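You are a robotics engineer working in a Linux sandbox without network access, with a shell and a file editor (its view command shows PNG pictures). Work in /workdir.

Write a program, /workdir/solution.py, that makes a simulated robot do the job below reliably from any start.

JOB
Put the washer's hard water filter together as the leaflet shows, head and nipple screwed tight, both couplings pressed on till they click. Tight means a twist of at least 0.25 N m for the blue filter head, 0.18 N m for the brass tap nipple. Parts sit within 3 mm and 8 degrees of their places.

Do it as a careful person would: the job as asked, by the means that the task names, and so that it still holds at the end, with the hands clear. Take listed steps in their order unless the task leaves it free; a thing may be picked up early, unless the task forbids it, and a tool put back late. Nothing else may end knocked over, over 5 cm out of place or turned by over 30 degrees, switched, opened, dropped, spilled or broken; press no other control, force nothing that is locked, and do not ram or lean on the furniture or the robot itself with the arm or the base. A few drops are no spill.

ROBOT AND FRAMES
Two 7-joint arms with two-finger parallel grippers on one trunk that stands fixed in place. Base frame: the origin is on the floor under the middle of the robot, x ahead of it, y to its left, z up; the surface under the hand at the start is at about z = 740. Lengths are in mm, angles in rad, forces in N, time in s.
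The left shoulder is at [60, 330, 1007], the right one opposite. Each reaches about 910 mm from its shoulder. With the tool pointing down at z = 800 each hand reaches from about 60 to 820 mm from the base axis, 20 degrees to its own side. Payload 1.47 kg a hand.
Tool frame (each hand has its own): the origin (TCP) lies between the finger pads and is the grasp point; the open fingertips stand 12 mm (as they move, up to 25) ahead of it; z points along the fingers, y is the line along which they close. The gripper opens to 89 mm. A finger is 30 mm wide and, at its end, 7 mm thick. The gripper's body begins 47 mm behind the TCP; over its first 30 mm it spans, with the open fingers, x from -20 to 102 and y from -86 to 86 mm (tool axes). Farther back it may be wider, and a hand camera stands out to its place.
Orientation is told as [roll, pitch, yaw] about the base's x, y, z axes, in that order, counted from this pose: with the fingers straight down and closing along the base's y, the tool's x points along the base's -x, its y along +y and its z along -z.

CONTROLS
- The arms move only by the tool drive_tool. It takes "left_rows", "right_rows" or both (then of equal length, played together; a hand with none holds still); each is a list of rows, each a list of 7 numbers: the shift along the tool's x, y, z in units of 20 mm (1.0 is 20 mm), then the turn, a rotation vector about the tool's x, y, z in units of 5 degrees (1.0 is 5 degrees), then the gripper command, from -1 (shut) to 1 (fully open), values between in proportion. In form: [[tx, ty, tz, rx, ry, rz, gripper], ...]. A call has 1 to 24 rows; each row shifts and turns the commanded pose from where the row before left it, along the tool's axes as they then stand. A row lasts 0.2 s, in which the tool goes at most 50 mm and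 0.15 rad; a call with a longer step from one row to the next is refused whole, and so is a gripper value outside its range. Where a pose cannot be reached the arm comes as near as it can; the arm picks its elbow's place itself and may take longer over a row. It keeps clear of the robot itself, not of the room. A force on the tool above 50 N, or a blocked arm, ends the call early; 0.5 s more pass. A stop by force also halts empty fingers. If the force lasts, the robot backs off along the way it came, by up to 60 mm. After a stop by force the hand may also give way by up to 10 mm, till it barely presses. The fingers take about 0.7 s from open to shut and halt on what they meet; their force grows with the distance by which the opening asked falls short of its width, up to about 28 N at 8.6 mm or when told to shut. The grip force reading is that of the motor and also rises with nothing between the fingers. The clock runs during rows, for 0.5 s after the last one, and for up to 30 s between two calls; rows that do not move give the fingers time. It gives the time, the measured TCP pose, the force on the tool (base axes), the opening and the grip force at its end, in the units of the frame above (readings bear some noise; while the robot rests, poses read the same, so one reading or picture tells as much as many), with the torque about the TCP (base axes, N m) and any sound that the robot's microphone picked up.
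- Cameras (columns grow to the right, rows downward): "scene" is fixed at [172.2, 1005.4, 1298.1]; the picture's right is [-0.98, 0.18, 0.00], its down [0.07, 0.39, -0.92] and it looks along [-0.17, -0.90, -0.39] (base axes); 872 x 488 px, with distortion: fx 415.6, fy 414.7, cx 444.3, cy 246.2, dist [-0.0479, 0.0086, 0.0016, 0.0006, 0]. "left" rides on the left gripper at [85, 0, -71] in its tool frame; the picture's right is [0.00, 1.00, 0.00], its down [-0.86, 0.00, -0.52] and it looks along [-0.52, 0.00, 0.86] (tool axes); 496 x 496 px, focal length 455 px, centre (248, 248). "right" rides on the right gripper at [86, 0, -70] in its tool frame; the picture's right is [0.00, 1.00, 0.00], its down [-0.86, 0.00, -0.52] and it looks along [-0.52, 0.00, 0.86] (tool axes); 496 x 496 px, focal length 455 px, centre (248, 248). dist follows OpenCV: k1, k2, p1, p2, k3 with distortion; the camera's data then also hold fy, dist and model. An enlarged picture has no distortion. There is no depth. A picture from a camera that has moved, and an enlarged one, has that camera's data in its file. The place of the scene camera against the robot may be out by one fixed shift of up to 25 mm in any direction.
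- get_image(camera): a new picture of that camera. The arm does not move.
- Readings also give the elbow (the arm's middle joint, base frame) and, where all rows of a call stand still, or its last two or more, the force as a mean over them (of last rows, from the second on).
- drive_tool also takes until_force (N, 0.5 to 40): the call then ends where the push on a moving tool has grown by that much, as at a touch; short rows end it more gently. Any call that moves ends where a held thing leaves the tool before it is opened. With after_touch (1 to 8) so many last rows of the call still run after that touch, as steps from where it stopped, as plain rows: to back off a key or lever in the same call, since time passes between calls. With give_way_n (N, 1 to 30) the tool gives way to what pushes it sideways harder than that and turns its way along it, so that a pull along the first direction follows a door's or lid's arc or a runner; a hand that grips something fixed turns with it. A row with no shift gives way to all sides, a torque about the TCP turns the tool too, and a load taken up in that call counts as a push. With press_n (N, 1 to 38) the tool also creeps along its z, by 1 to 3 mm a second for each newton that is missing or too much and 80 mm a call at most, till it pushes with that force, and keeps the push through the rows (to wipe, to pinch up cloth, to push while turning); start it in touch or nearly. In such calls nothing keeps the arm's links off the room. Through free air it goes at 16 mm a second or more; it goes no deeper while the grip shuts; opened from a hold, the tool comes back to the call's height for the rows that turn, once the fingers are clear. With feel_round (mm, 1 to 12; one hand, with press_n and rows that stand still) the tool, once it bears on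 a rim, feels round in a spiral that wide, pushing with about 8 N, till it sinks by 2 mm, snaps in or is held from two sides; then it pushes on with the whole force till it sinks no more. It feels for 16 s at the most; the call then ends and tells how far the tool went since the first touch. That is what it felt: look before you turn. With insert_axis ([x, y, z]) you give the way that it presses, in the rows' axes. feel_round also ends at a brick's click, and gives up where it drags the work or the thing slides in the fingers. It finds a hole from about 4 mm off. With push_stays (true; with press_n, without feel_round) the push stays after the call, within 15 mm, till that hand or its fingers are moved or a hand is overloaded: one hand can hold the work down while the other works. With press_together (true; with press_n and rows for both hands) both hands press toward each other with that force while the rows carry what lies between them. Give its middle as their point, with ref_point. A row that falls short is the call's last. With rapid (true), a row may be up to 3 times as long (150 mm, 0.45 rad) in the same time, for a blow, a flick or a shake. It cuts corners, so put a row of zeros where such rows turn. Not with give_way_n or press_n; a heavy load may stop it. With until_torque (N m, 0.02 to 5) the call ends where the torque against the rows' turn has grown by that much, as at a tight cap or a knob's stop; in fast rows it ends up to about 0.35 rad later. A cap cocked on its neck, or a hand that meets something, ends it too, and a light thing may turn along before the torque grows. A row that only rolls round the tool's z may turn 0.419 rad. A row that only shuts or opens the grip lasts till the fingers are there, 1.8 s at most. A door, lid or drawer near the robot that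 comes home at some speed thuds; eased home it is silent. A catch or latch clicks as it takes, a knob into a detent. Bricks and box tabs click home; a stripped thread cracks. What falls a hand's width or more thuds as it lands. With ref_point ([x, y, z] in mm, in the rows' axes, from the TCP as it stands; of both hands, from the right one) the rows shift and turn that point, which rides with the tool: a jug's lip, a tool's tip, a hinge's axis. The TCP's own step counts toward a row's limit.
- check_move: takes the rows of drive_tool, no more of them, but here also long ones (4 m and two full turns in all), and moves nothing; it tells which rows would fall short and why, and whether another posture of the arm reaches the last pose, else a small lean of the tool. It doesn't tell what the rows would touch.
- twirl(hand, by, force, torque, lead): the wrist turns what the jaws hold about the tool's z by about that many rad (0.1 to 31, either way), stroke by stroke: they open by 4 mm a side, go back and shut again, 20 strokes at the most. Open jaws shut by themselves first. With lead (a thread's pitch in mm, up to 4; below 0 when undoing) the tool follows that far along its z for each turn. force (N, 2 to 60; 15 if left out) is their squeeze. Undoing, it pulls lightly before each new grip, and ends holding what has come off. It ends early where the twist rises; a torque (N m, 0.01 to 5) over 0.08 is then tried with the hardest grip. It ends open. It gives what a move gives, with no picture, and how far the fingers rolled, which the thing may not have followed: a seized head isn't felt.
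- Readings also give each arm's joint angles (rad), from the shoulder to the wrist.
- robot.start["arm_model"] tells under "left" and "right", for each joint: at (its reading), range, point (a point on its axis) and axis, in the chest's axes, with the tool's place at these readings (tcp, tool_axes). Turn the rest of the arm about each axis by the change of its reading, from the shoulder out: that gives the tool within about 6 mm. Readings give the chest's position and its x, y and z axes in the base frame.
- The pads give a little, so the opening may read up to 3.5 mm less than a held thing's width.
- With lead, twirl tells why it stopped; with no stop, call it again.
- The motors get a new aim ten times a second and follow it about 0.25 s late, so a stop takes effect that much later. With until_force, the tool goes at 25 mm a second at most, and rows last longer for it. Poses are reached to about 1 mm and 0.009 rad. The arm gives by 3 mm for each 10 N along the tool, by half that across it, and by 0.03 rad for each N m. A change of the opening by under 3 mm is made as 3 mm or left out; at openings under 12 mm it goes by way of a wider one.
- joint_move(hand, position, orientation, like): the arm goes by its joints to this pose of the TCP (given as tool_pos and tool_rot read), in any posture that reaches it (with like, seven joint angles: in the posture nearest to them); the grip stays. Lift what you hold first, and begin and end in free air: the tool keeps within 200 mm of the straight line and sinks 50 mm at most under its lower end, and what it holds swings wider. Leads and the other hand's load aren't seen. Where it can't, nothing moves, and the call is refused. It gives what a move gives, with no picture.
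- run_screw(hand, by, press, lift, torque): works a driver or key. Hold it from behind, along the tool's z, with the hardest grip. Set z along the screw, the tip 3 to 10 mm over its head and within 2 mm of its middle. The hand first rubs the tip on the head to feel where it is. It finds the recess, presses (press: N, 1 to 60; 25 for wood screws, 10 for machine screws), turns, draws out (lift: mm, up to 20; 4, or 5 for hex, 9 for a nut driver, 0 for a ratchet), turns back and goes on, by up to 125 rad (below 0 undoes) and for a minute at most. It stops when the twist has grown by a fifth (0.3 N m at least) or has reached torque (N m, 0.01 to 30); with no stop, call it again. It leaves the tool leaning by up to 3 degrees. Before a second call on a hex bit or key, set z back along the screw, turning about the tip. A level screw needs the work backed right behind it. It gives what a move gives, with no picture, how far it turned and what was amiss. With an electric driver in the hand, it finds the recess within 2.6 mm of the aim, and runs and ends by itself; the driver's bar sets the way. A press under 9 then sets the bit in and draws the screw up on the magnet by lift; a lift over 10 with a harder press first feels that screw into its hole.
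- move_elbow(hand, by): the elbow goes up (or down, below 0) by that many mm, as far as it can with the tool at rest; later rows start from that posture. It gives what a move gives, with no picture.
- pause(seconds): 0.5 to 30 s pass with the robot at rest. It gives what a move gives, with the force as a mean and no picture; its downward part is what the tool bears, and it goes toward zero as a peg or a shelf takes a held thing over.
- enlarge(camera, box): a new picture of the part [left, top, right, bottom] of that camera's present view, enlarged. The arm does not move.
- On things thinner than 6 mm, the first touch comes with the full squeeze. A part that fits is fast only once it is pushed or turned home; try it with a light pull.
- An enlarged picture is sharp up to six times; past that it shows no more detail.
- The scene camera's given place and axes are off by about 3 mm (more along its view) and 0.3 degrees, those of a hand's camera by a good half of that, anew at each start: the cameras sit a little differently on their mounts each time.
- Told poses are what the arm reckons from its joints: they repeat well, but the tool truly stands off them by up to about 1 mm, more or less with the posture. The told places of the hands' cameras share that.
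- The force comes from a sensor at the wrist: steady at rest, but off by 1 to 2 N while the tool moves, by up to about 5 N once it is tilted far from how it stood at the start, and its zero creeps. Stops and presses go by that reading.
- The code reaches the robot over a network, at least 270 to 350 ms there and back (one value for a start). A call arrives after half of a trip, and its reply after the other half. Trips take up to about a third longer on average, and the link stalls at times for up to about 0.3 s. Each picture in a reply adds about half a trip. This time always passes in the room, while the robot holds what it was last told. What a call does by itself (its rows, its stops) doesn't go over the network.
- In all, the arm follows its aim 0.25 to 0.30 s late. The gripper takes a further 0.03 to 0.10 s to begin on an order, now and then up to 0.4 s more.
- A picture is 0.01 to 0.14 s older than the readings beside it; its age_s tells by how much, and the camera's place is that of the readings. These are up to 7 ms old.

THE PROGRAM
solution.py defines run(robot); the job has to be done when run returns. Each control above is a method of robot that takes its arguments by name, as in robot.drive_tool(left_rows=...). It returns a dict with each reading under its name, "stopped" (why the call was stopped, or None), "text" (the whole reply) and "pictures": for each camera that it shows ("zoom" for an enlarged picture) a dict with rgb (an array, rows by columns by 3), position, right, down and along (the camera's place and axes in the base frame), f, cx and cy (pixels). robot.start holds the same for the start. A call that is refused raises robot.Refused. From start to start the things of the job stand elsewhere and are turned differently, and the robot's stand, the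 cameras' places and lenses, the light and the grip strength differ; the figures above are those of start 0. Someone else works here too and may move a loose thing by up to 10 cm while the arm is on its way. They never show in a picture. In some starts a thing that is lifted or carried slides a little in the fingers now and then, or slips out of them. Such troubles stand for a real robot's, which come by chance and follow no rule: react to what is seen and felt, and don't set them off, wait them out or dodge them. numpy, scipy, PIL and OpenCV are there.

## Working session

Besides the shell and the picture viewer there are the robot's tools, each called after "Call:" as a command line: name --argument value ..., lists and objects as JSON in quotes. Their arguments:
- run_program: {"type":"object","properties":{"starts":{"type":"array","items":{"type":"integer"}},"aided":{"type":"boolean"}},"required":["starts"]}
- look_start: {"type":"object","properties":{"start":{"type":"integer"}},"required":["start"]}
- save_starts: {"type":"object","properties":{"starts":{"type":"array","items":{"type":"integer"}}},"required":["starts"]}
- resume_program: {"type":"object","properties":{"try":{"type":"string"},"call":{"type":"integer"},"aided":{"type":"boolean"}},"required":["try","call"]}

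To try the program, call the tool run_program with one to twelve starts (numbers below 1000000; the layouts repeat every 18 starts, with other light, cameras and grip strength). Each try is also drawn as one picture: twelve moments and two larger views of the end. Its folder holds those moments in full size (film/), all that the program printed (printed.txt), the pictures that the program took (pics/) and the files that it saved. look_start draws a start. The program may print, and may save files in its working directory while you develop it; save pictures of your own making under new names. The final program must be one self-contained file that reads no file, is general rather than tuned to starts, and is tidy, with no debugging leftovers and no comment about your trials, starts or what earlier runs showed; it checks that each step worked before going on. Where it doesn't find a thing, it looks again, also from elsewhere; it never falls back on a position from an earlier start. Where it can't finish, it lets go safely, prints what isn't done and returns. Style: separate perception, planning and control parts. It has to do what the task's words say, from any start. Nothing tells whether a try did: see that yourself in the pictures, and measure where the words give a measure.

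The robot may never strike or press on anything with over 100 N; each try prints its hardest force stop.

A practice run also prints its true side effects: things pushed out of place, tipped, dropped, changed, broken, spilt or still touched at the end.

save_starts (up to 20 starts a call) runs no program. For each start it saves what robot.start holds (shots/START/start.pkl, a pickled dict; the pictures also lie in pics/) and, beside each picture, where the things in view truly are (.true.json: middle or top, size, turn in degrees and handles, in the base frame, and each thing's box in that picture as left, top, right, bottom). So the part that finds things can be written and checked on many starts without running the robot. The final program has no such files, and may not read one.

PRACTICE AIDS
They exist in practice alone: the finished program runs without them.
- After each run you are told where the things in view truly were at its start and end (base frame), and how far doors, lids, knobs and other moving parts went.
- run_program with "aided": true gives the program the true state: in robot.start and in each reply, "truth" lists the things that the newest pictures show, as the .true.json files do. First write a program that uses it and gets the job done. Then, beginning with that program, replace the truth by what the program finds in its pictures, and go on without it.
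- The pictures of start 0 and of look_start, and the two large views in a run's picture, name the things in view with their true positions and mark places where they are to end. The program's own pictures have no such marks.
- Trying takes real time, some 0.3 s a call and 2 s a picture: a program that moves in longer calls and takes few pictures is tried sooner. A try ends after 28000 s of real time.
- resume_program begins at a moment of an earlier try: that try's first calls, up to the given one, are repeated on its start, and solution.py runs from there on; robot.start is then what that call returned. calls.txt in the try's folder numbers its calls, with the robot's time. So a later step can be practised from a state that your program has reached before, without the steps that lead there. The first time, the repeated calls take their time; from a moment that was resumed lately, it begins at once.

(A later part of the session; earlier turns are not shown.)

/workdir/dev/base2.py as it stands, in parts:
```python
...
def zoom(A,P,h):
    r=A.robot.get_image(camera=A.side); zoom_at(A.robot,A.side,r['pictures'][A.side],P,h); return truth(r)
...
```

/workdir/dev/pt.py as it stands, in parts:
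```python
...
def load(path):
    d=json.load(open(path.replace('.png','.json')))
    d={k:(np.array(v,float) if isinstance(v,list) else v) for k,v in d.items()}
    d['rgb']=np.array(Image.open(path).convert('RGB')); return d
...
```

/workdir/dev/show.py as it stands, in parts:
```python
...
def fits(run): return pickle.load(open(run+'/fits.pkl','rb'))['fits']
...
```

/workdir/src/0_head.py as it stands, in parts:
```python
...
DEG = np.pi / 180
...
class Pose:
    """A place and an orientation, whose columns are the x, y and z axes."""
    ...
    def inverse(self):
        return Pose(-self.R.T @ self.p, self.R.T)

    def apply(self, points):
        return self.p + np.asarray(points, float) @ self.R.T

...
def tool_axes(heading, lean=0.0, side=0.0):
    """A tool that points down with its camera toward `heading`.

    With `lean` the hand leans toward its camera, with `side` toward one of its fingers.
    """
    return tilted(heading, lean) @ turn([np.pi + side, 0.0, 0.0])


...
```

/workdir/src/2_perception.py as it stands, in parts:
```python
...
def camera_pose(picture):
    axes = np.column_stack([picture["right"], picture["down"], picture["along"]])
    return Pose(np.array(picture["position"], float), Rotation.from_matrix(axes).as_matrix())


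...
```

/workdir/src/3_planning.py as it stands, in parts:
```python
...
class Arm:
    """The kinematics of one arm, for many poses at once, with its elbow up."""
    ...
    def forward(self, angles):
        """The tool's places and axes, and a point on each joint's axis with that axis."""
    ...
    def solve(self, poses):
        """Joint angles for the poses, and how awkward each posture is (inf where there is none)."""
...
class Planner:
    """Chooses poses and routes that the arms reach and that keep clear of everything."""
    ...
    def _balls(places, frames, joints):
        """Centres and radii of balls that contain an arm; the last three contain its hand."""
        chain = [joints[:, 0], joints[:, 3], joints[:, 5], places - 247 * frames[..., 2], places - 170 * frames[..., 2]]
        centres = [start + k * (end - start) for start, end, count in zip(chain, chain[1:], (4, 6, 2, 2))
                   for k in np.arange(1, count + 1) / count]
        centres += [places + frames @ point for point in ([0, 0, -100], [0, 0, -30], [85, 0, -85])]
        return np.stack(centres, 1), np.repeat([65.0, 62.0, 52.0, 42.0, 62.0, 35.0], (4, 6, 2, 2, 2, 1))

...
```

```bash
cd /workdir; ls runs | tail -30; ls runs/029_start44; cat runs/029_start44/printed.txt | tail -40; cat dev/trace.py; cat dev/fake.py | head -120
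```

```text
022_start3
022_start5
022_start7
022_start8
023_start1
024_start31
024_start32
024_start33
024_start34
024_start35
024_start36
024_start37
024_start38
025_start32
026_start32
027_start32
028_start32
029_start39
029_start40
029_start41
029_start42
029_start43
029_start44
029_start45
029_start46
029_start47
029_start48
029_start54
029_start56
030_start44
calls.txt
ckpt.txt
film
film.png
fits.pkl
log.txt
pics
printed.txt
solution.py
Trying again: stopped (right hand): the arm was blocked (forearm on something outside); the commanded pose is now the measured one.
Trying again: stopped (right hand): the arm was blocked; the commanded pose is now the measured one.
The filter is put together.


# ---------------- dev trace ----------------
import pickle as _pk, time as _tm, traceback as _tb, json as _js
np.set_printoptions(precision=1, suppress=True, linewidth=200)
_L = open("log.txt", "w"); _S = {"n": 0, "pic": 0, "truth": {}, "fits": [], "depth": 0, "clock": 0}
_TN = {'steel strainer': STRAINER, 'white pleated cartridge': WHITE_CARTRIDGE, 'green divider': DIVIDER, 'orange descaler cartridge': ORANGE_CARTRIDGE, 'black sealing ring': RING, 'blue filter head': HEAD, 'red screen washer': WASHER, 'brass tap nipple': NIPPLE, 'yellow hose coupling': YELLOW_COUPLING, 'grey hose coupling': GREY_COUPLING, 'clear filter bowl': BOWL}
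def _log(*a):
    print(f"{_S['n']:4d} {_S['clock']:6.1f}", *a, file=_L, flush=True)
_call = Link.call
def _traced(self, control, **k):
    try:
        r = _call(self, control, **k)
    except Trouble as e:
        _log("REFUSED", control, k.get("hand"), np.array(k.get("position", 0)), np.array(k.get("orientation", 0)) / DEG, np.array(k.get("like", 0)), str(e)[24:]); raise
    _S["n"] += 1; _S["clock"] = r.get("clock", _S["clock"])
    if control in ("get_image", "enlarge"):
        _S["pic"] += 1
        t = r.get("truth") or []
        t = t["things"] if isinstance(t, dict) else t
        _S["truth"] = {_TN[x["name"]]: x for x in t if x["name"] in _TN}
        return r
    side = k.get("hand") or ("left" if "left_rows" in k else "right")
    extra = [l for l in r["text"].split("\n") if l and not l.startswith(("left_", "right_", "chest", "clock", "head pan", "left joints", "right joints"))]
    rows = k.get(side + "_rows"); R = Rotation.from_euler("xyz", r[side + "_tool_rot"]).as_matrix() @ TOOL_DOWN
    what = f"rows{len(rows)} g{(rows[-1][6] + 1) * 44.5:.0f}" + "".join(f" {a[6]}{v:.2g}" for a, v in k.items() if a.startswith("until")) if rows else control[:5]
    dq = f" dq{np.abs(np.array(k['like']) - r[side + '_joint angles']).max():.2f}" if "like" in k else ""
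    _log("   ", side[0].upper(), what, r[side + "_tool_pos"], f"h{heading_of(R[:, 0]) / DEG:.0f} l{angle_between(-R[:, 2], UP) / DEG:.0f}{dq}", "F", r[side + "_wrist_force"], "T", r[side + "_wrist_torque"], "o", r[side + "_opening"], " | ".join(e[:18] if e.startswith("stopped in row") and "as was asked" in e else e[:170] for e in extra))
    return r
Link.call = _traced
_vinit = View.__init__
def _vi(self, picture, lens, tool, opening, focus):
    self.rec = dict(pic=_S["pic"], mount=(lens.mount.p, lens.mount.R), cast=lens.cast, error=lens.error, calibrated=lens.calibrated, opening=opening, focus=focus, covers=None)
    self.truth = _S["truth"]; _vinit(self, picture, lens, tool, opening, focus); self.rec["covers"] = []; self.rec["shift"] = camera_pose(picture).p - self.told.p; self.rec["resid"] = (lens.offsets[-1], turn_between(tool.R, self.tool.R), tool.R)
View.__init__ = _vi
_vc = View.cover
def _cover(self, points, margin=0.0):
    if self.rec["covers"] is not None: self.rec["covers"].append((points, margin))
    _vc(self, points, margin)
View.cover = _cover
def _flat(t): return (t.part.name, t.pose.p, t.pose.R, t.match)
def _wrapfit(name):
    f = globals()[name]
    def g(view, thing, *a):
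        _S["depth"] += 1
        try: out = f(view, thing, *a)
        finally: _S["depth"] -= 1
        if _S["depth"]: return out
        w, b = out, thing
        if name == "fit_in_hand": w, b = (Thing(t.part, view.tool @ t.pose) for t in (out, thing))
        part = BOWL if out.part in (FLANGE, SPIGOT, ROD) else out.part
        t = view.truth.get(part); note = ""
        if t:
            c = np.array(t["centre"], float); m = w.middle
            if part is BOWL:
                c = c + (36 if out.part is SPIGOT else -20) * level(t["yaw"] * DEG); c[2] = m[2]
            note = f"err {m - c} true tilt {t['tilt']}" + (f" yaw {t['yaw']}" if part is BOWL else "")
        _log(f"  {name} p{view.rec['pic']} {out.part.name} m{out.match:.2f} at {w.middle} tilt {w.tilt / DEG:.1f} h{w.heading / DEG:.0f} moved {w.middle - b.middle}", note)
        _S["fits"].append(dict(view.rec, fn=name, thing=_flat(thing), args=a, out=_flat(out), truth=t))
        return out
    globals()[name] = g
for _n in ("identify", "recheck", "fit_landmark", "fit_in_hand", "fit_height", "fit_caught"): _wrapfit(_n)
def _show(x):
    if isinstance(x, Step): return x.part.name
    if isinstance(x, Part): return x.name
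    if isinstance(x, Hand): return x.side
    if isinstance(x, Thing): return f"{x.part.name}@{x.middle} t{x.tilt / DEG:.0f} h{x.heading / DEG:.0f}"
    if isinstance(x, Grasp): return f"{x.hand.side} {x.load.part.name} cost {x.cost:.1f}"
    return ""
def _wrapm(cls, name):
    f = getattr(cls, name)
    def g(self, *a):
        _log(f"{name.upper()}", *map(_show, a))
        try: return f(self, *a)
        except Trouble as e:
            if not getattr(e, "told", 0): _log("TROUBLE", type(e).__name__, e); e.told = 1
            raise
    setattr(cls, name, g)
for _c, _ns in ((Job, "fit station_bowl"), (Worker, "take set_down seat screw steady_bowl make_safe press_again tamp take_off"), (Scout, "survey inspect")):
    for _n in _ns.split(): _wrapm(_c, _n)
_cal = Lens.calibrate
def _calib(self, s):
    r = _cal(self, s); _log("CALIBRATED", f"{r:.2f}", self.error[:3], self.error[3:] * 1000); return r
Lens.calibrate = _calib
# checkpoints
import io as _io, base64 as _b64, zlib as _zl
def _named():
    d = {k: v for k, v in globals().items() if isinstance(v, (Part, Step)) or (isinstance(v, type) and v.__module__ == Job.__module__)}
    d.update({f"step{i}": s for i, s in enumerate(LEAFLET)}); return d
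def _dumps(job):
    ids = {id(v): k for k, v in _named().items()}; ids[id(job.planner.hands[0].link.robot)] = "robot"; ids[id(job.planner.hands[0].link.reading)] = "reading"
    ids[id(job.world.room.cells)] = "cells"; ids[id(job.world.room.colours)] = "colours"
    class P(_pk.Pickler):
        def persistent_id(self, o): return ids.get(id(o))
    f = _io.BytesIO(); P(f).dump(job); return _b64.b64encode(_zl.compress(f.getvalue())).decode()
def _loads(blob, robot):
    d = dict(_named(), robot=robot, reading=robot.start, cells=Room().cells, colours=[])
    class U(_pk.Unpickler):
        def persistent_load(self, k): return d[k]
    return U(_io.BytesIO(_zl.decompress(_b64.b64decode(blob)))).load()
def _ckpt(cls, name):
    f = getattr(cls, name)
    def g(self, *a):
        if _S.get("job"): open("ckpt.txt", "a").write(f"{_S['n']} {name} {_dumps(_S['job'])}\n")
        return f(self, *a)
    setattr(cls, name, g)
for _c, _n in ((Job, "fit"), (Worker, "seat"), (Worker, "screw")): _ckpt(_c, _n)
_pi = Scout.peer_in
def _peer(self, step):
    out = _pi(self, step); t = _S["truth"].get(step.part); _log("PEER", step.part.name, out, t and (t["centre"], t["tilt"])); return out
Scout.peer_in = _peer
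_sr = shows_ribs
def shows_ribs(view, strainer):
    pixels = np.round(view.project(strainer.pose.apply(Solid.around(15.0, 2.8, np.arange(0, 360, 4) * DEG)))).astype(int)
    _log(f"  ribs p{view.rec['pic']} {np.median(np.abs(np.diff(view.tone[..., 1][tuple(np.clip(pixels, 0, len(view.tone) - 1).T[::-1])]))):.2f}"); return _sr(view, strainer)
_ps = paint_share
def paint_share(v, p, k):
    r = _ps(v, p, k); _log(f"  paint p{v.rec['pic']} {PAINTS[k]} {r:.2f}"); return r
_BLOB = None; _EXP = None
def run(robot):
    if _BLOB:
        job = _loads(_BLOB, robot); globals()["_RESUMED"] = 1; Scout.survey = lambda self: None; _S["n"] = _N0
    else: job = _MAKE(robot) if "_MAKE" in globals() else Job(robot)
    job.TRIES = _TRIES; _S["job"] = None
    try:
        if _EXP: _EXP(job)
        else:
            _S["job"] = job
            job.run()
    except Exception:
        _log("CRASH", _tb.format_exc()); print(_tb.format_exc()[-900:])
    r = job.world.room
    _log("END", len(job.done), f"cpu {_tm.process_time():.0f}")
    _pk.dump(dict(fits=_S["fits"], room=(r.near, r.wall, r.back, r.clutter)), open("fits.pkl", "wb"))
"""kinematic dry run of the job's planning, with true places in place of pictures"""
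import pickle,sys,json,glob,time
for f in sorted(glob.glob('/workdir/src/[0-5]_*.py')): exec(compile(open(f).read(),f,'exec'))
np.set_printoptions(precision=0,suppress=True,linewidth=200)
TN={'steel strainer':STRAINER,'white pleated cartridge':WHITE_CARTRIDGE,'green divider':DIVIDER,'orange descaler cartridge':ORANGE_CARTRIDGE,'black sealing ring':RING,'blue filter head':HEAD,'red screen washer':WASHER,'brass tap nipple':NIPPLE,'yellow hose coupling':YELLOW_COUPLING,'grey hose coupling':GREY_COUPLING,'clear filter bowl':BOWL}
ROOMS=pickle.load(open('/workdir/dev/rooms.pkl','rb'))
def truth(l):
    T={}
    for f in glob.glob(f'/workdir/shots/{l}/pics/*.true.json'):
        for t in json.load(open(f))['things']: T[t['name']]=t
    for d in glob.glob('/workdir/runs/016_*'):
        if int(d[-2:])%18==l:
            for t in json.load(open(d+'/truth.json')): T.update(t)
    return T
class Fake:
    class Refused(Exception): pass
    def __init__(s,l):
        s.start=pickle.load(open(f'/workdir/shots/{l}/start.pkl','rb')); s.r=dict(s.start); s.n=0
    def put(s,side,pose,q):
        s.r=dict(s.r); s.r[side+'_tool_pos']=pose.p; s.r[side+'_tool_rot']=Rotation.from_matrix(pose.R@TOOL_DOWN).as_euler('xyz'); s.r[side+'_joint angles']=q; s.r['stopped']=None; s.r['text']='click'; return s.r
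    def joint_move(s,hand,position,orientation,like):
        s.n+=1; return s.put(hand,Pose(np.array(position),Rotation.from_euler('xyz',orientation).as_matrix()@TOOL_DOWN),like)
    def twirl(s,**k): s.r=dict(s.r,text='rose to the torque'); return s.r
    def drive_tool(s,**k):
        side='left' if 'left_rows' in k else 'right'; h=s.hands[side=='right']; p=h.aim
        for r in k[side+'_rows']:
            assert np.linalg.norm(r[:3])*20<=50 and np.linalg.norm(r[3:6])*5*DEG<=.15
            p=p@Pose(np.array(r[:3])*20,turn(np.array(r[3:6])*5*DEG))
        q,c=h.arm.solve([p])
        if not np.isfinite(c[0]): print('   unreachable row',side,p.p)
        w=(r[6]+1)*44.5; o=s.r[side+'_opening']; s.put(side,p,q[0])
        s.r[side+'_opening']=max(w,s.w.get(side,0)) if w<o else w
        if 'until_torque' in k: s.r['stopped']='torque'
        return s.r
def dry(l,seed,verbose=False,jitter=0):
    rng=np.random.default_rng(seed); rob=Fake(l); job=Job(rob); rob.hands=job.planner.hands; rob.w={}; W=job.world; notes=[]
    def survey():
        for x,y,h in Scout.SURVEY: job.scout._view_from(np.array([x,y,TABLE]),560,66*DEG,h*DEG)
        for n,t in truth(l).items():
            if n in TN:
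                p=TN[n]; c=np.array(t['centre'])
                W.things[p]=resting(p,c-20*level(t['yaw']*DEG),t['yaw']*DEG,0) if p is BOWL else resting(p,c,rng.uniform(-np.pi,np.pi)*(t['tilt']>30),t['tilt']*DEG,753. if p is RING else TABLE)
        P=np.array([t.middle for t in W.things.values()]); r=W.room
        r.near,r.wall,r.back,r.clutter=ROOMS.get(l,(P[:,0].min()-45,P[:,1].min()-70,r.back*0+P[:,0].max()+55,[]))
        for p in list(W.things):
            if jitter and p is not RING and rng.random()<jitter:
                for _ in range(50):
                    d=level(rng.uniform(0,7))*rng.uniform(30,100); t=W.things[p]
                    if W.room_at((t.middle+d)[None],[p])[0]>(70 if p is BOWL else 40) and min(level_distance(t.middle+d,h.arm.shoulder) for h in rob.hands)<700: W.things[p]=replace(t,pose=t.pose.shifted(d)); break
    job.scout.survey=survey
    Hand.view=lambda *a,**k:None
    job.scout.search=lambda p:True; globals()['paint_share']=lambda *a:0.; globals()['shows_paint']=globals()['shows_ribs']=lambda *a:True
    job.scout.confirm=lambda h,p:W.things[p]
    job.scout.sight_landmark=lambda h,p=None:(None,W.landmark(p))
    job.scout.sight_load=lambda h:None
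    globals()['fit_height']=lambda v,t,lo,hi:replace(W.seat(t.part,W.fitted[t.part]),match=1.); globals()['fit_caught']=lambda v,t:t
    Lens.calibrate=lambda s,x:setattr(s,'calibrated',True)
    co=getattr(Hand,'_co',Hand.close_on); Hand._co=co
    def close_on(s,w): rob.w[s.side]=w; return co(s,w)
    Hand.close_on=close_on
    tk=job.worker.take
    def take(g):
        t=W.things[g.load.part]; notes.append(f"{g.load.part.name.split()[0][:4] if g.load.part not in(HEAD,BOWL) else g.load.part.name[7:]}:{g.hand.side[0]}{angle_between(-g.pose.z,UP)/DEG:.0f}/{g.cost:.0f}"); tk(g)
    job.worker.take=take
    job.TRIES=2; t0=time.time()
    import io,contextlib
    o=io.StringIO()
    with contextlib.redirect_stdout(o): job.run()
    b=W.things[BOWL]
    print(l,'OK ' if len(job.done)==10 else 'FAIL',f'{time.time()-t0:.0f}s jm{rob.n} st{b.pose.p[:2]}{b.heading/DEG:.0f}',' '.join(notes),'' if o.getvalue().startswith('The filter') else '\n   '+o.getvalue().replace('\n',' | '),flush=True)
    return job
if __name__=='__main__':
    for l in eval(sys.argv[1]):
        if all(n in truth(l) for n in TN): dry(l,int(sys.argv[2]) if len(sys.argv)>2 else 0,jitter=float(sys.argv[3]) if len(sys.argv)>3 else 0)
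        else: print(l,'missing',[n for n in TN if n not in truth(l)])
```

```bash
cd /workdir; grep -n -B8 -A10 "blocked" runs/029_start44/log.txt | cut -c1-230 | head -70; echo; grep -n -B6 -A3 "blocked" runs/029_start46/log.txt | cut -c1-230 | head -40; cat runs/030_start44/log.txt | cut -c1-250 | tail -20; cat /tmp/x4.py
```

```text
211- 179  349.9     R rows1 g89 [496.0, -123.6, 940.5] h1 l0 F [1.2, 0.1, 0.7] T [-0.02, 0.17, 0.0] o 88.9 
212- 180  353.8     R joint [389.3, -115.7, 940.7] h176 l24 dq0.01 F [1.2, 0.0, 0.5] T [0.0, 0.19, 0.0] o 88.9 
213- 181  353.8   recheck p59 filter bowl m0.70 at [ 496.  -124.1  791. ] tilt 0.0 h76 moved [ 0.1 -0.8 -0. ] err [-0.2 -0.7  0. ] true tilt 0 yaw 76.0
214- 182  353.8   fit_height p60 filter head m0.77 at [ 496.1 -123.9  855.3] tilt 0.1 h76 moved [0.1 0.2 3.3] err [ 0.1 -0.9  0.3] true tilt 0
215- 182  353.8 STATION_BOWL
216- 182  353.8 SCREW filter head
217- 182  353.8 STEADY_BOWL
218- 183  356.6     L rows1 g78 [259.8, 529.7, 1080.1] h-50 l0 F [0.4, -0.4, -0.1] T [0.06, 0.08, 0.0] o 78.0 
219: 184  358.1     R joint [405.8, -189.0, 971.1] h155 l21 dq0.77 F [1.5, 0.2, 0.7] T [-0.04, 0.23, -0.03] o 88.9 the right forearm leant on something, up to 41 N | stops so far: 1 | stopped (right hand): the arm was blocked (for
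220: 184  358.1 TROUBLE Trouble stopped (right hand): the arm was blocked (forearm on something outside); the commanded pose is now the measured one
221- 184  358.1 MAKE_SAFE
222- 184  358.1 FIT filter head
223- 184  358.1 INSPECT filter head
224- 185  360.3     R joint [432.7, -37.7, 940.9] h126 l24 dq0.08 F [0.7, -0.1, 0.5] T [0.03, 0.1, -0.03] o 88.9 the right forearm leant on something, up to 6 N | stops so far: 1
225- 186  360.3   recheck p61 filter bowl m0.68 at [ 495.9 -124.6  791. ] tilt 0.0 h76 moved [-0.1 -0.5 -0. ] err [-0.2 -1.2  0. ] true tilt 0 yaw 76.0
226- 187  360.3   fit_height p62 filter head m0.75 at [ 496.1 -124.6  854.1] tilt 1.4 h76 moved [0.2 0.  2.1] err [ 0.1 -1.6 -0.9] true tilt 0
227- 187  360.3 STATION_BOWL
228- 187  360.3 SCREW filter head
229- 187  360.3 STEADY_BOWL
230- 188  363.9     R joint [280.0, -364.7, 1080.1] h80 l0 dq0.04 F [1.2, 0.1, 0.2] T [-0.02, 0.19, 0.0] o 88.9 stops so far: 1
--
321- 265  594.7     R rows1 g89 [495.3, -123.4, 970.2] h0 l0 F [1.9, 0.2, 0.7] T [-0.03, 0.28, 0.0] o 88.9 stops so far: 1
322- 266  598.6     R joint [389.1, -114.6, 954.1] h175 l24 dq0.03 F [1.8, -0.1, 0.8] T [0.0, 0.27, -0.01] o 88.9 stops so far: 1
323- 267  598.6   recheck p77 filter bowl m0.70 at [ 495.4 -124.   791. ] tilt 0.0 h76 moved [-0.2 -0.8 -0. ] err [ 0.2 -0.6  0. ] true tilt 0 yaw 76.0
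324- 268  598.6   fit_height p78 tap nipple m0.75 at [ 495.5 -123.7  877.3] tilt 0.6 h76 moved [0.2 0.3 0.8] err [-0.5 -0.7  0.3] true tilt 0
325- 268  598.6 STATION_BOWL
326- 268  598.6 SCREW tap nipple
327- 268  598.6 STEADY_BOWL
328- 269  601.2     L rows1 g78 [260.2, 529.8, 1080.7] h-50 l0 F [0.7, -0.6, 0.9] T [0.11, 0.12, 0.0] o 78.0 stops so far: 1
329: 270  603.5     R joint [402.4, -196.1, 982.3] h152 l21 dq0.72 F [2.0, -0.2, 1.2] T [0.05, 0.33, -0.04] o 88.9 the right forearm leant on something, up to 48 N | hardest press of base, trunk or arm so far: 48 N | stops so far:
330: 270  603.5 TROUBLE Trouble stopped (right hand): the arm was blocked; the commanded pose is now the measured one
331- 270  603.5 MAKE_SAFE
332- 270  603.5 FIT tap nipple
333- 270  603.5 INSPECT tap nipple
334- 271  605.5     R joint [432.4, -37.5, 953.2] h126 l24 dq0.08 F [1.9, -0.2, 0.7] T [0.07, 0.28, -0.08] o 88.9 hardest press of base, trunk or arm so far: 48 N | stops so far: 2
335- 272  605.5   recheck p79 filter bowl m0.68 at [ 495.3 -124.3  791. ] tilt 0.0 h76 moved [-0.1 -0.3 -0. ] err [ 0.1 -0.9  0. ] true tilt 0 yaw 76.0
336- 273  605.5   fit_height p80 tap nipple m0.74 at [ 495.6 -124.2  876.9] tilt 0.4 h76 moved [0.3 0.1 0.4] err [-0.4 -1.2 -0.1] true tilt 0
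337- 273  605.5 STATION_BOWL
338- 273  605.5 SCREW tap nipple
339- 273  605.5 STEADY_BOWL
340- 274  609.1     R joint [280.0, -365.5, 1080.6] h80 l0 dq0.03 F [1.6, 0.1, 0.9] T [-0.01, 0.24, 0.0] o 88.9 hardest press of base, trunk or arm so far: 48 N | stops so far: 2

218- 186  354.6   recheck p61 filter bowl m0.69 at [ 420.6 -135.6  791. ] tilt 0.0 h56 moved [ 1.1  0.2 -0. ] err [-1.  -0.2  0. ] true tilt 0 yaw 55.0
219- 187  354.6   fit_height p62 filter head m0.77 at [ 420.8 -135.6  855.1] tilt 0.1 h56 moved [ 0.2 -0.   3.1] err [-0.2  0.4  0.1] true tilt 0
220- 187  354.6 STATION_BOWL
221- 187  354.6 SCREW filter head
222- 187  354.6 STEADY_BOWL
223- 188  357.3     L rows1 g78 [259.9, 529.7, 1079.8] h-50 l0 F [0.1, -0.2, 0.3] T [0.03, 0.01, 0.0] o 77.9 
224: 189  359.6     R joint [345.8, -141.3, 961.0] h143 l22 dq0.85 F [0.0, -0.2, -0.1] T [0.02, 0.0, 0.02] o 88.7 the right forearm leant on something, up to 31 N | stops so far: 1 | stopped (right hand): the arm was blocked (fore
225: 189  359.6 TROUBLE Trouble stopped (right hand): the arm was blocked (forearm on something outside); the commanded pose is now the measured one
226- 189  359.6 MAKE_SAFE
227- 189  359.6 FIT filter head
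228- 189  359.6 INSPECT filter head
--
348- 283  627.5   recheck p83 filter bowl m0.70 at [ 421.8 -136.1  791. ] tilt 0.0 h56 moved [ 0.6 -0.3 -0. ] err [0.3 0.3 0. ] true tilt 0 yaw 55.0
349- 284  627.5   fit_height p84 tap nipple m0.75 at [ 421.9 -136.2  877. ] tilt 0.3 h56 moved [ 0.  -0.1  0.5] err [-0.1 -0.2  0. ] true tilt 0
350- 284  627.5 STATION_BOWL
351- 284  627.5 SCREW tap nipple
352- 284  627.5 STEADY_BOWL
353- 285  630.1     L rows1 g78 [260.6, 529.8, 1079.8] h-50 l0 F [0.0, -0.5, 0.9] T [0.09, 0.0, 0.01] o 77.9 stops so far: 1
354: 286  632.4     R joint [343.9, -133.0, 969.1] h145 l22 dq0.87 F [0.2, -0.7, -0.6] T [0.08, 0.01, 0.02] o 88.7 the right forearm leant on something, up to 28 N | stops so far: 2 | stopped (right hand): the arm was blocked (for
355: 286  632.4 TROUBLE Trouble stopped (right hand): the arm was blocked (forearm on something outside); the commanded pose is now the measured one
356- 286  632.4 MAKE_SAFE
357- 286  632.4 FIT tap nipple
358- 286  632.4 INSPECT tap nipple
   1    2.7     L joint [259.2, 530.2, 1080.3] h-50 l0 dq0.05 F [0.3, -0.2, 0.4] T [0.03, 0.04, 0.0] o 88.9 
   2    5.2     R joint [279.4, -365.1, 1080.2] h80 l0 dq0.03 F [0.7, -0.1, 0.2] T [0.0, 0.1, -0.01] o 88.9 
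   3    7.4     R joint [450.2, -114.4, 1040.3] h176 l10 dq0.01 F [0.2, 0.1, 0.1] T [0.0, 0.03, 0.0] o 88.9 
   4    9.0     R joint [389.5, -115.6, 940.1] h176 l24 dq0.00 F [0.9, 0.0, 0.1] T [0.0, 0.11, 0.01] o 88.9 
   5   11.4     R joint [405.5, -196.4, 973.5] h152 l21 dq0.77 F [0.5, -0.4, 0.1] T [0.06, 0.05, 0.02] o 88.9 the right forearm leant on something, up to 43 N | stops so far: 1 | stopped (right hand): the arm was blocked (forearm on something outside
   7   11.4 END 0 cpu 1
def _EXP(job):
    L,R=job.planner.hands
    job.mover.park(L)
    def go(p):
        try: R.swing(p,R.arm.solve([p])[0][0])
        except Trouble as e: print("STOP",str(e)[:60])
        r=R.link.reading; print(r["right_tool_pos"],r["right_elbow"],r["right_joint angles"],[l for l in r["text"].split("\n") if "leant" in l])
    go(R.arm.parking)
    go(Pose(np.array([450,-115.7,1040.7]),tool_axes(176*DEG,10*DEG)))
    go(Pose(np.array([389.3,-115.7,940.7]),tool_axes(176*DEG,24*DEG)))
    go(R.arm.parking)
    R.link.call("get_image",camera="scene")
    R.link.call("enlarge",camera="scene",box=[300,0,600,200])
```

```bash
cd /workdir; cat > /tmp/w1.py <<'E'
import pickle,glob
for f in sorted(glob.glob('/workdir/src/[0-5]_*.py')): exec(compile(open(f).read(),f,'exec'))
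np.set_printoptions(precision=2,suppress=True,linewidth=200)
st=pickle.load(open('shots/8/start.pkl','rb'))
chest=Pose(np.array(st["chest position"],float),np.transpose(st["chest axes"]))
A=Arm(st['arm_model']['right'],chest); B=Arm(st['arm_model']['left'],chest)
for r in (44,46):
    print(r,pickle.load(open(f'runs/029_start{r}/fits.pkl','rb'))['room'][:2])
def show(q):
    p,R,pts,ax=A.forward(np.array([q]))
    print('q',np.array(q),'tcp',p[0]);print(np.hstack([pts[0],ax[0]]))
show([0.42,-0.53,0.08,2.60,-0.32,0.85,-1.98])
for start,stop in (((389.3,-115.7,940.7,176,24),(405.8,-189,971.1)),((389.1,-114.6,954.1,175,24),(402.4,-196.1,982.3)),((324,-91,940.7,156,24),(345.8,-141.3,961))):
    q0=A.solve([Pose(np.array(start[:3],float),tool_axes(start[3]*DEG,start[4]*DEG))])[0][0]
    Q=np.linspace(q0,A.parked[0],11); p,R,pts,ax=A.forward(Q)
    print(np.hstack([Q,p,pts[:,3],np.linalg.norm(p-stop,axis=1)[:,None]]))
E
python3 /tmp/w1.py; grep -n "joint" runs/029_start46/log.txt | sed -n '/ 18[0-9] /p' | cut -c1-150
```

```text
44 (377.5, -497.5)
46 (327.5, -487.5)
q [ 0.42 -0.53  0.08  2.6  -0.32  0.85 -1.98] tcp [ 404.26 -196.73  973.71]
[[  59.93 -330.11 1007.1     0.      0.      1.  ]
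 [  59.93 -330.11 1007.1    -0.41    0.91    0.  ]
 [ -75.34 -390.51 1259.91   -0.46   -0.21    0.86]
 [ -35.75 -368.27 1286.33   -0.47    0.88   -0.04]
 [ 264.13 -213.13 1190.04    0.78    0.39   -0.48]
 [ 264.13 -213.13 1190.04   -0.57    0.76   -0.31]
 [ 353.65 -177.14 1113.33    0.34   -0.13   -0.93]]
[[   0.68   -0.42    0.      2.64   -0.47    0.67   -2.06  389.26 -115.64  940.68    3.94 -375.79 1295.82   81.12]
 [   0.6    -0.47    0.      2.62   -0.42    0.76   -2.01  400.68 -154.12  956.46  -10.5  -378.31 1292.23   38.18]
 [   0.52   -0.51    0.      2.59   -0.37    0.86   -1.95  405.2  -191.75  971.73  -25.52 -378.58 1288.04    2.89]
 [   0.43   -0.56    0.      2.57   -0.33    0.95   -1.9   403.4  -227.39  986.48  -40.83 -376.55 1283.27   41.43]
 [   0.35   -0.6     0.      2.55   -0.28    1.05   -1.85  395.97 -260.06 1000.77  -56.09 -372.17 1277.93   77.63]
 [   0.26   -0.65    0.      2.52   -0.23    1.14   -1.8   383.73 -289.   1014.63  -71.   -365.46 1272.03  111.27]
 [   0.18   -0.7     0.      2.5    -0.19    1.23   -1.75  367.54 -313.65 1028.15  -85.25 -356.46 1265.57  142.33]
 [   0.1    -0.74    0.      2.48   -0.14    1.33   -1.7   348.28 -333.68 1041.4   -98.52 -345.29 1258.58  170.83]
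 [   0.01   -0.79    0.      2.45   -0.09    1.42   -1.65  326.78 -348.91 1054.44 -110.52 -332.05 1251.07  196.87]
 [  -0.07   -0.83    0.      2.43   -0.05    1.52   -1.6   303.81 -359.3  1067.3  -120.99 -316.94 1243.05  220.59]
 [  -0.16   -0.88    0.      2.41    0.      1.61   -1.55  280.04 -364.96 1080.   -129.68 -300.14 1234.54  242.15]]
[[   0.7    -0.44    0.      2.61   -0.45    0.72   -2.05  389.07 -114.54  954.08    0.81 -379.63 1294.56   87.32]
 [   0.61   -0.48    0.      2.59   -0.41    0.81   -2.    399.27 -153.01  968.42  -13.47 -381.61 1290.9    45.37]
 [   0.53   -0.53    0.      2.57   -0.36    0.9    -1.95  402.94 -190.48  982.25  -28.28 -381.37 1286.69    5.65]
 [   0.44   -0.57    0.      2.55   -0.32    0.99   -1.9   400.62 -225.87  995.57  -43.34 -378.85 1281.94   32.65]
 [   0.36   -0.62    0.      2.53   -0.27    1.08   -1.85  392.99 -258.32 1008.45  -58.32 -374.03 1276.67   68.15]
 [   0.27   -0.66    0.      2.51   -0.23    1.17   -1.8   380.82 -287.14 1020.94  -72.92 -366.9  1270.88  101.23]
 [   0.18   -0.7     0.      2.49   -0.18    1.26   -1.75  364.93 -311.81 1033.13  -86.82 -357.54 1264.57  131.82]
 [   0.1    -0.75    0.      2.47   -0.14    1.35   -1.7   346.14 -332.03 1045.09  -99.72 -346.03 1257.77  159.95]
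 [   0.01   -0.79    0.      2.45   -0.09    1.43   -1.65  325.26 -347.62 1056.86 -111.34 -332.51 1250.49  185.66]
 [  -0.07   -0.83    0.      2.43   -0.05    1.52   -1.6   303.   -358.57 1068.5  -121.41 -317.15 1242.74  209.06]
 [  -0.16   -0.88    0.      2.41    0.      1.61   -1.55  280.04 -364.96 1080.   -129.68 -300.14 1234.54  230.28]]
[[   0.95   -0.42    0.      2.59   -0.51    0.96   -1.48  323.98  -90.95  940.68   18.15 -389.12 1295.81   58.51]
 [   0.84   -0.47    0.      2.57   -0.46    1.02   -1.48  342.2  -127.18  956.56    3.17 -393.89 1292.22   15.23]
 [   0.73   -0.51    0.      2.55   -0.41    1.09   -1.49  353.82 -163.88  971.83  -13.15 -395.82 1288.03   26.3 ]
 [   0.62   -0.56    0.      2.53   -0.36    1.15   -1.5   359.18 -199.84  986.55  -30.31 -394.69 1283.26   65.26]
 [   0.51   -0.61    0.      2.51   -0.31    1.22   -1.51  358.84 -233.98 1000.79  -47.79 -390.37 1277.92  101.71]
 [   0.4    -0.65    0.      2.5    -0.25    1.29   -1.51  353.49 -265.44 1014.63  -65.06 -382.79 1272.02  135.45]
 [   0.29   -0.7     0.      2.48   -0.2     1.35   -1.52  343.93 -293.53 1028.14  -81.57 -371.99 1265.57  166.39]
 [   0.18   -0.74    0.      2.46   -0.15    1.42   -1.53  330.97 -317.76 1041.4   -96.78 -358.08 1258.58  194.48]
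 [   0.07   -0.79    0.      2.44   -0.1     1.48   -1.54  315.47 -337.82 1054.44 -110.18 -341.27 1251.06  219.71]
 [  -0.05   -0.83    0.      2.42   -0.05    1.55   -1.55  298.24 -353.56 1067.31 -121.29 -321.84 1243.05  242.11]
 [  -0.16   -0.88    0.      2.41    0.      1.61   -1.55  280.04 -364.96 1080.   -129.68 -300.14 1234.54  261.74]]
217: 185  354.6     R joint [323.1, -91.6, 941.9] h155 l24 dq0.03 F [0.5, -0.8, -0.1] T [0.1, 0.07, 0.04] o 88.7 
224: 189  359.6     R joint [345.8, -141.3, 961.0] h143 l22 dq0.85 F [0.0, -0.2, -0.1] T [0.02, 0.0, 0.02] o 88.7 the right forearm leant on something
```

```bash
cd /workdir; ls runs/030_start44/pics; python3 -c "
import pickle
R=pickle.load(open('dev/rooms.pkl','rb'))
for k in sorted(R): print(k,R[k][0],R[k][1])
"; python3 - <<'E'
from PIL import Image
import glob
a=Image.open(sorted(glob.glob('/workdir/runs/030_start44/pics/*scene.png'))[-1]).convert('RGB')
b=Image.open(sorted(glob.glob('/workdir/runs/030_start44/pics/*zoom.png'))[-1]).convert('RGB')
W=max(a.width,b.width); im=Image.new('RGB',(W,a.height+b.height)); im.paste(a,(0,0)); im.paste(b,(0,a.height)); im.save('/tmp/a.png')
E
```

```text
000_left.json
000_left.png
000_right.json
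000_right.png
000_scene.json
000_scene.png
008_scene.json
008_scene.png
009_zoom.json
009_zoom.png
0 282.5 -597.5
1 277.5 -497.5
2 327.5 -492.5
4 432.5 -592.5
5 427.5 -492.5
6 377.5 -542.5
7 332.5 -497.5
8 382.5 -492.5
9 277.5 -497.5
10 332.5 -492.5
11 232.5 -542.5
12 327.5 -592.5
```

View /tmp/a.png

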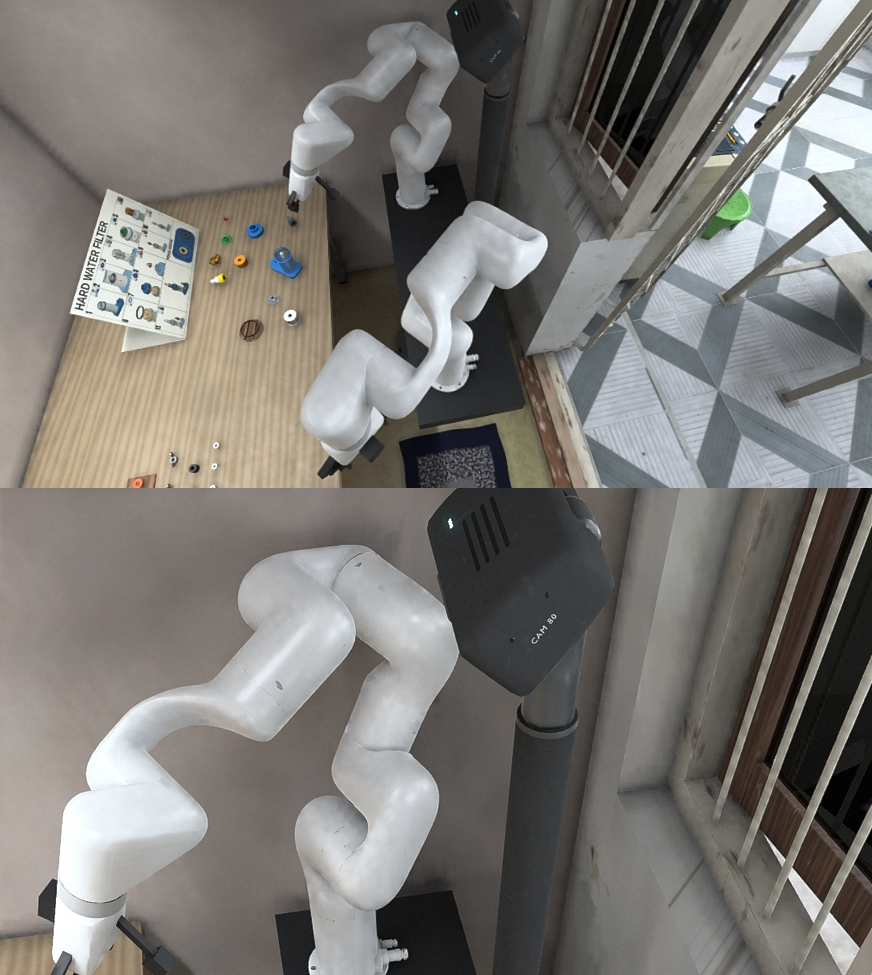

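```bash
cd /workdir; cat > /tmp/w2.py <<'E'
import pickle,glob,json
from PIL import Image,ImageDraw
for f in sorted(glob.glob('/workdir/src/[0-5]_*.py')): exec(compile(open(f).read(),f,'exec'))
np.set_printoptions(precision=2,suppress=True,linewidth=200)
st=pickle.load(open('shots/8/start.pkl','rb'))
chest=Pose(np.array(st["chest position"],float),np.transpose(st["chest axes"]))
A=Arm(st['arm_model']['right'],chest); B=Arm(st['arm_model']['left'],chest)
def balls(arm,q):
    places,frames,joints,axes=arm.forward(np.array([q]))
    side=np.sign(arm.shoulder[1])
    c,r=Planner._balls(places,frames,joints)
    J,X=joints[0],axes[0]
    print(X[3],X[5])
    back=J[5]-342.5*X[4]
    extra=[(J[3]+side*65*X[3],62),(back+side*20*X[3]+40*X[4],55),(back+130*X[4],50),(J[5]+side*60*X[5],48),(J[5]+side*60*X[5]-70*X[4],40)]
    return list(zip(c[0],r)),extra
out=[]
for name in ('008_scene','009_zoom'):
    d=json.load(open(f'runs/030_start44/pics/{name}.json')); im=Image.open(f'runs/030_start44/pics/{name}.png').convert('RGB')
    k=2 if 'scene' in name else 1
    im=im.resize((im.width*k,im.height*k)); D=ImageDraw.Draw(im); cam=camera_pose(d)
    for arm,q in ((A,[0.42,-0.53,0.08,2.60,-0.32,0.85,-1.98]),(B,B.parked[0])):
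        for bs,col in zip(balls(arm,q),('blue','red')):
            for c,r in bs:
                s=cam.inverse().apply(c); x,y=s[:2]/s[2]; 
                if 'scene' in name:
                    rr=x*x+y*y; g=1-0.0479*rr+0.0086*rr*rr; x*=g;y*=g
                u,v=k*(d['cx']+d['f']*x),k*(d['cy']+d['f']*y); R=k*d['f']*r/s[2]
                D.ellipse([u-R,v-R,u+R,v+R],outline=col)
    out.append(im.crop((500,350,1200,976)) if k==2 else im)
im=Image.new('RGB',(872,out[0].height+out[1].height)); im.paste(out[0],(0,0)); im.paste(out[1],(0,out[0].height)); im.save('/tmp/a.png')
E
python3 /tmp/w2.py
```

```text
[-0.47  0.88 -0.04] [-0.57  0.76 -0.31]
[-0.71  0.71 -0.  ] [-0.71  0.71  0.  ]
[-0.47  0.88 -0.04] [-0.57  0.76 -0.31]
[-0.71  0.71 -0.  ] [-0.71  0.71  0.  ]
```

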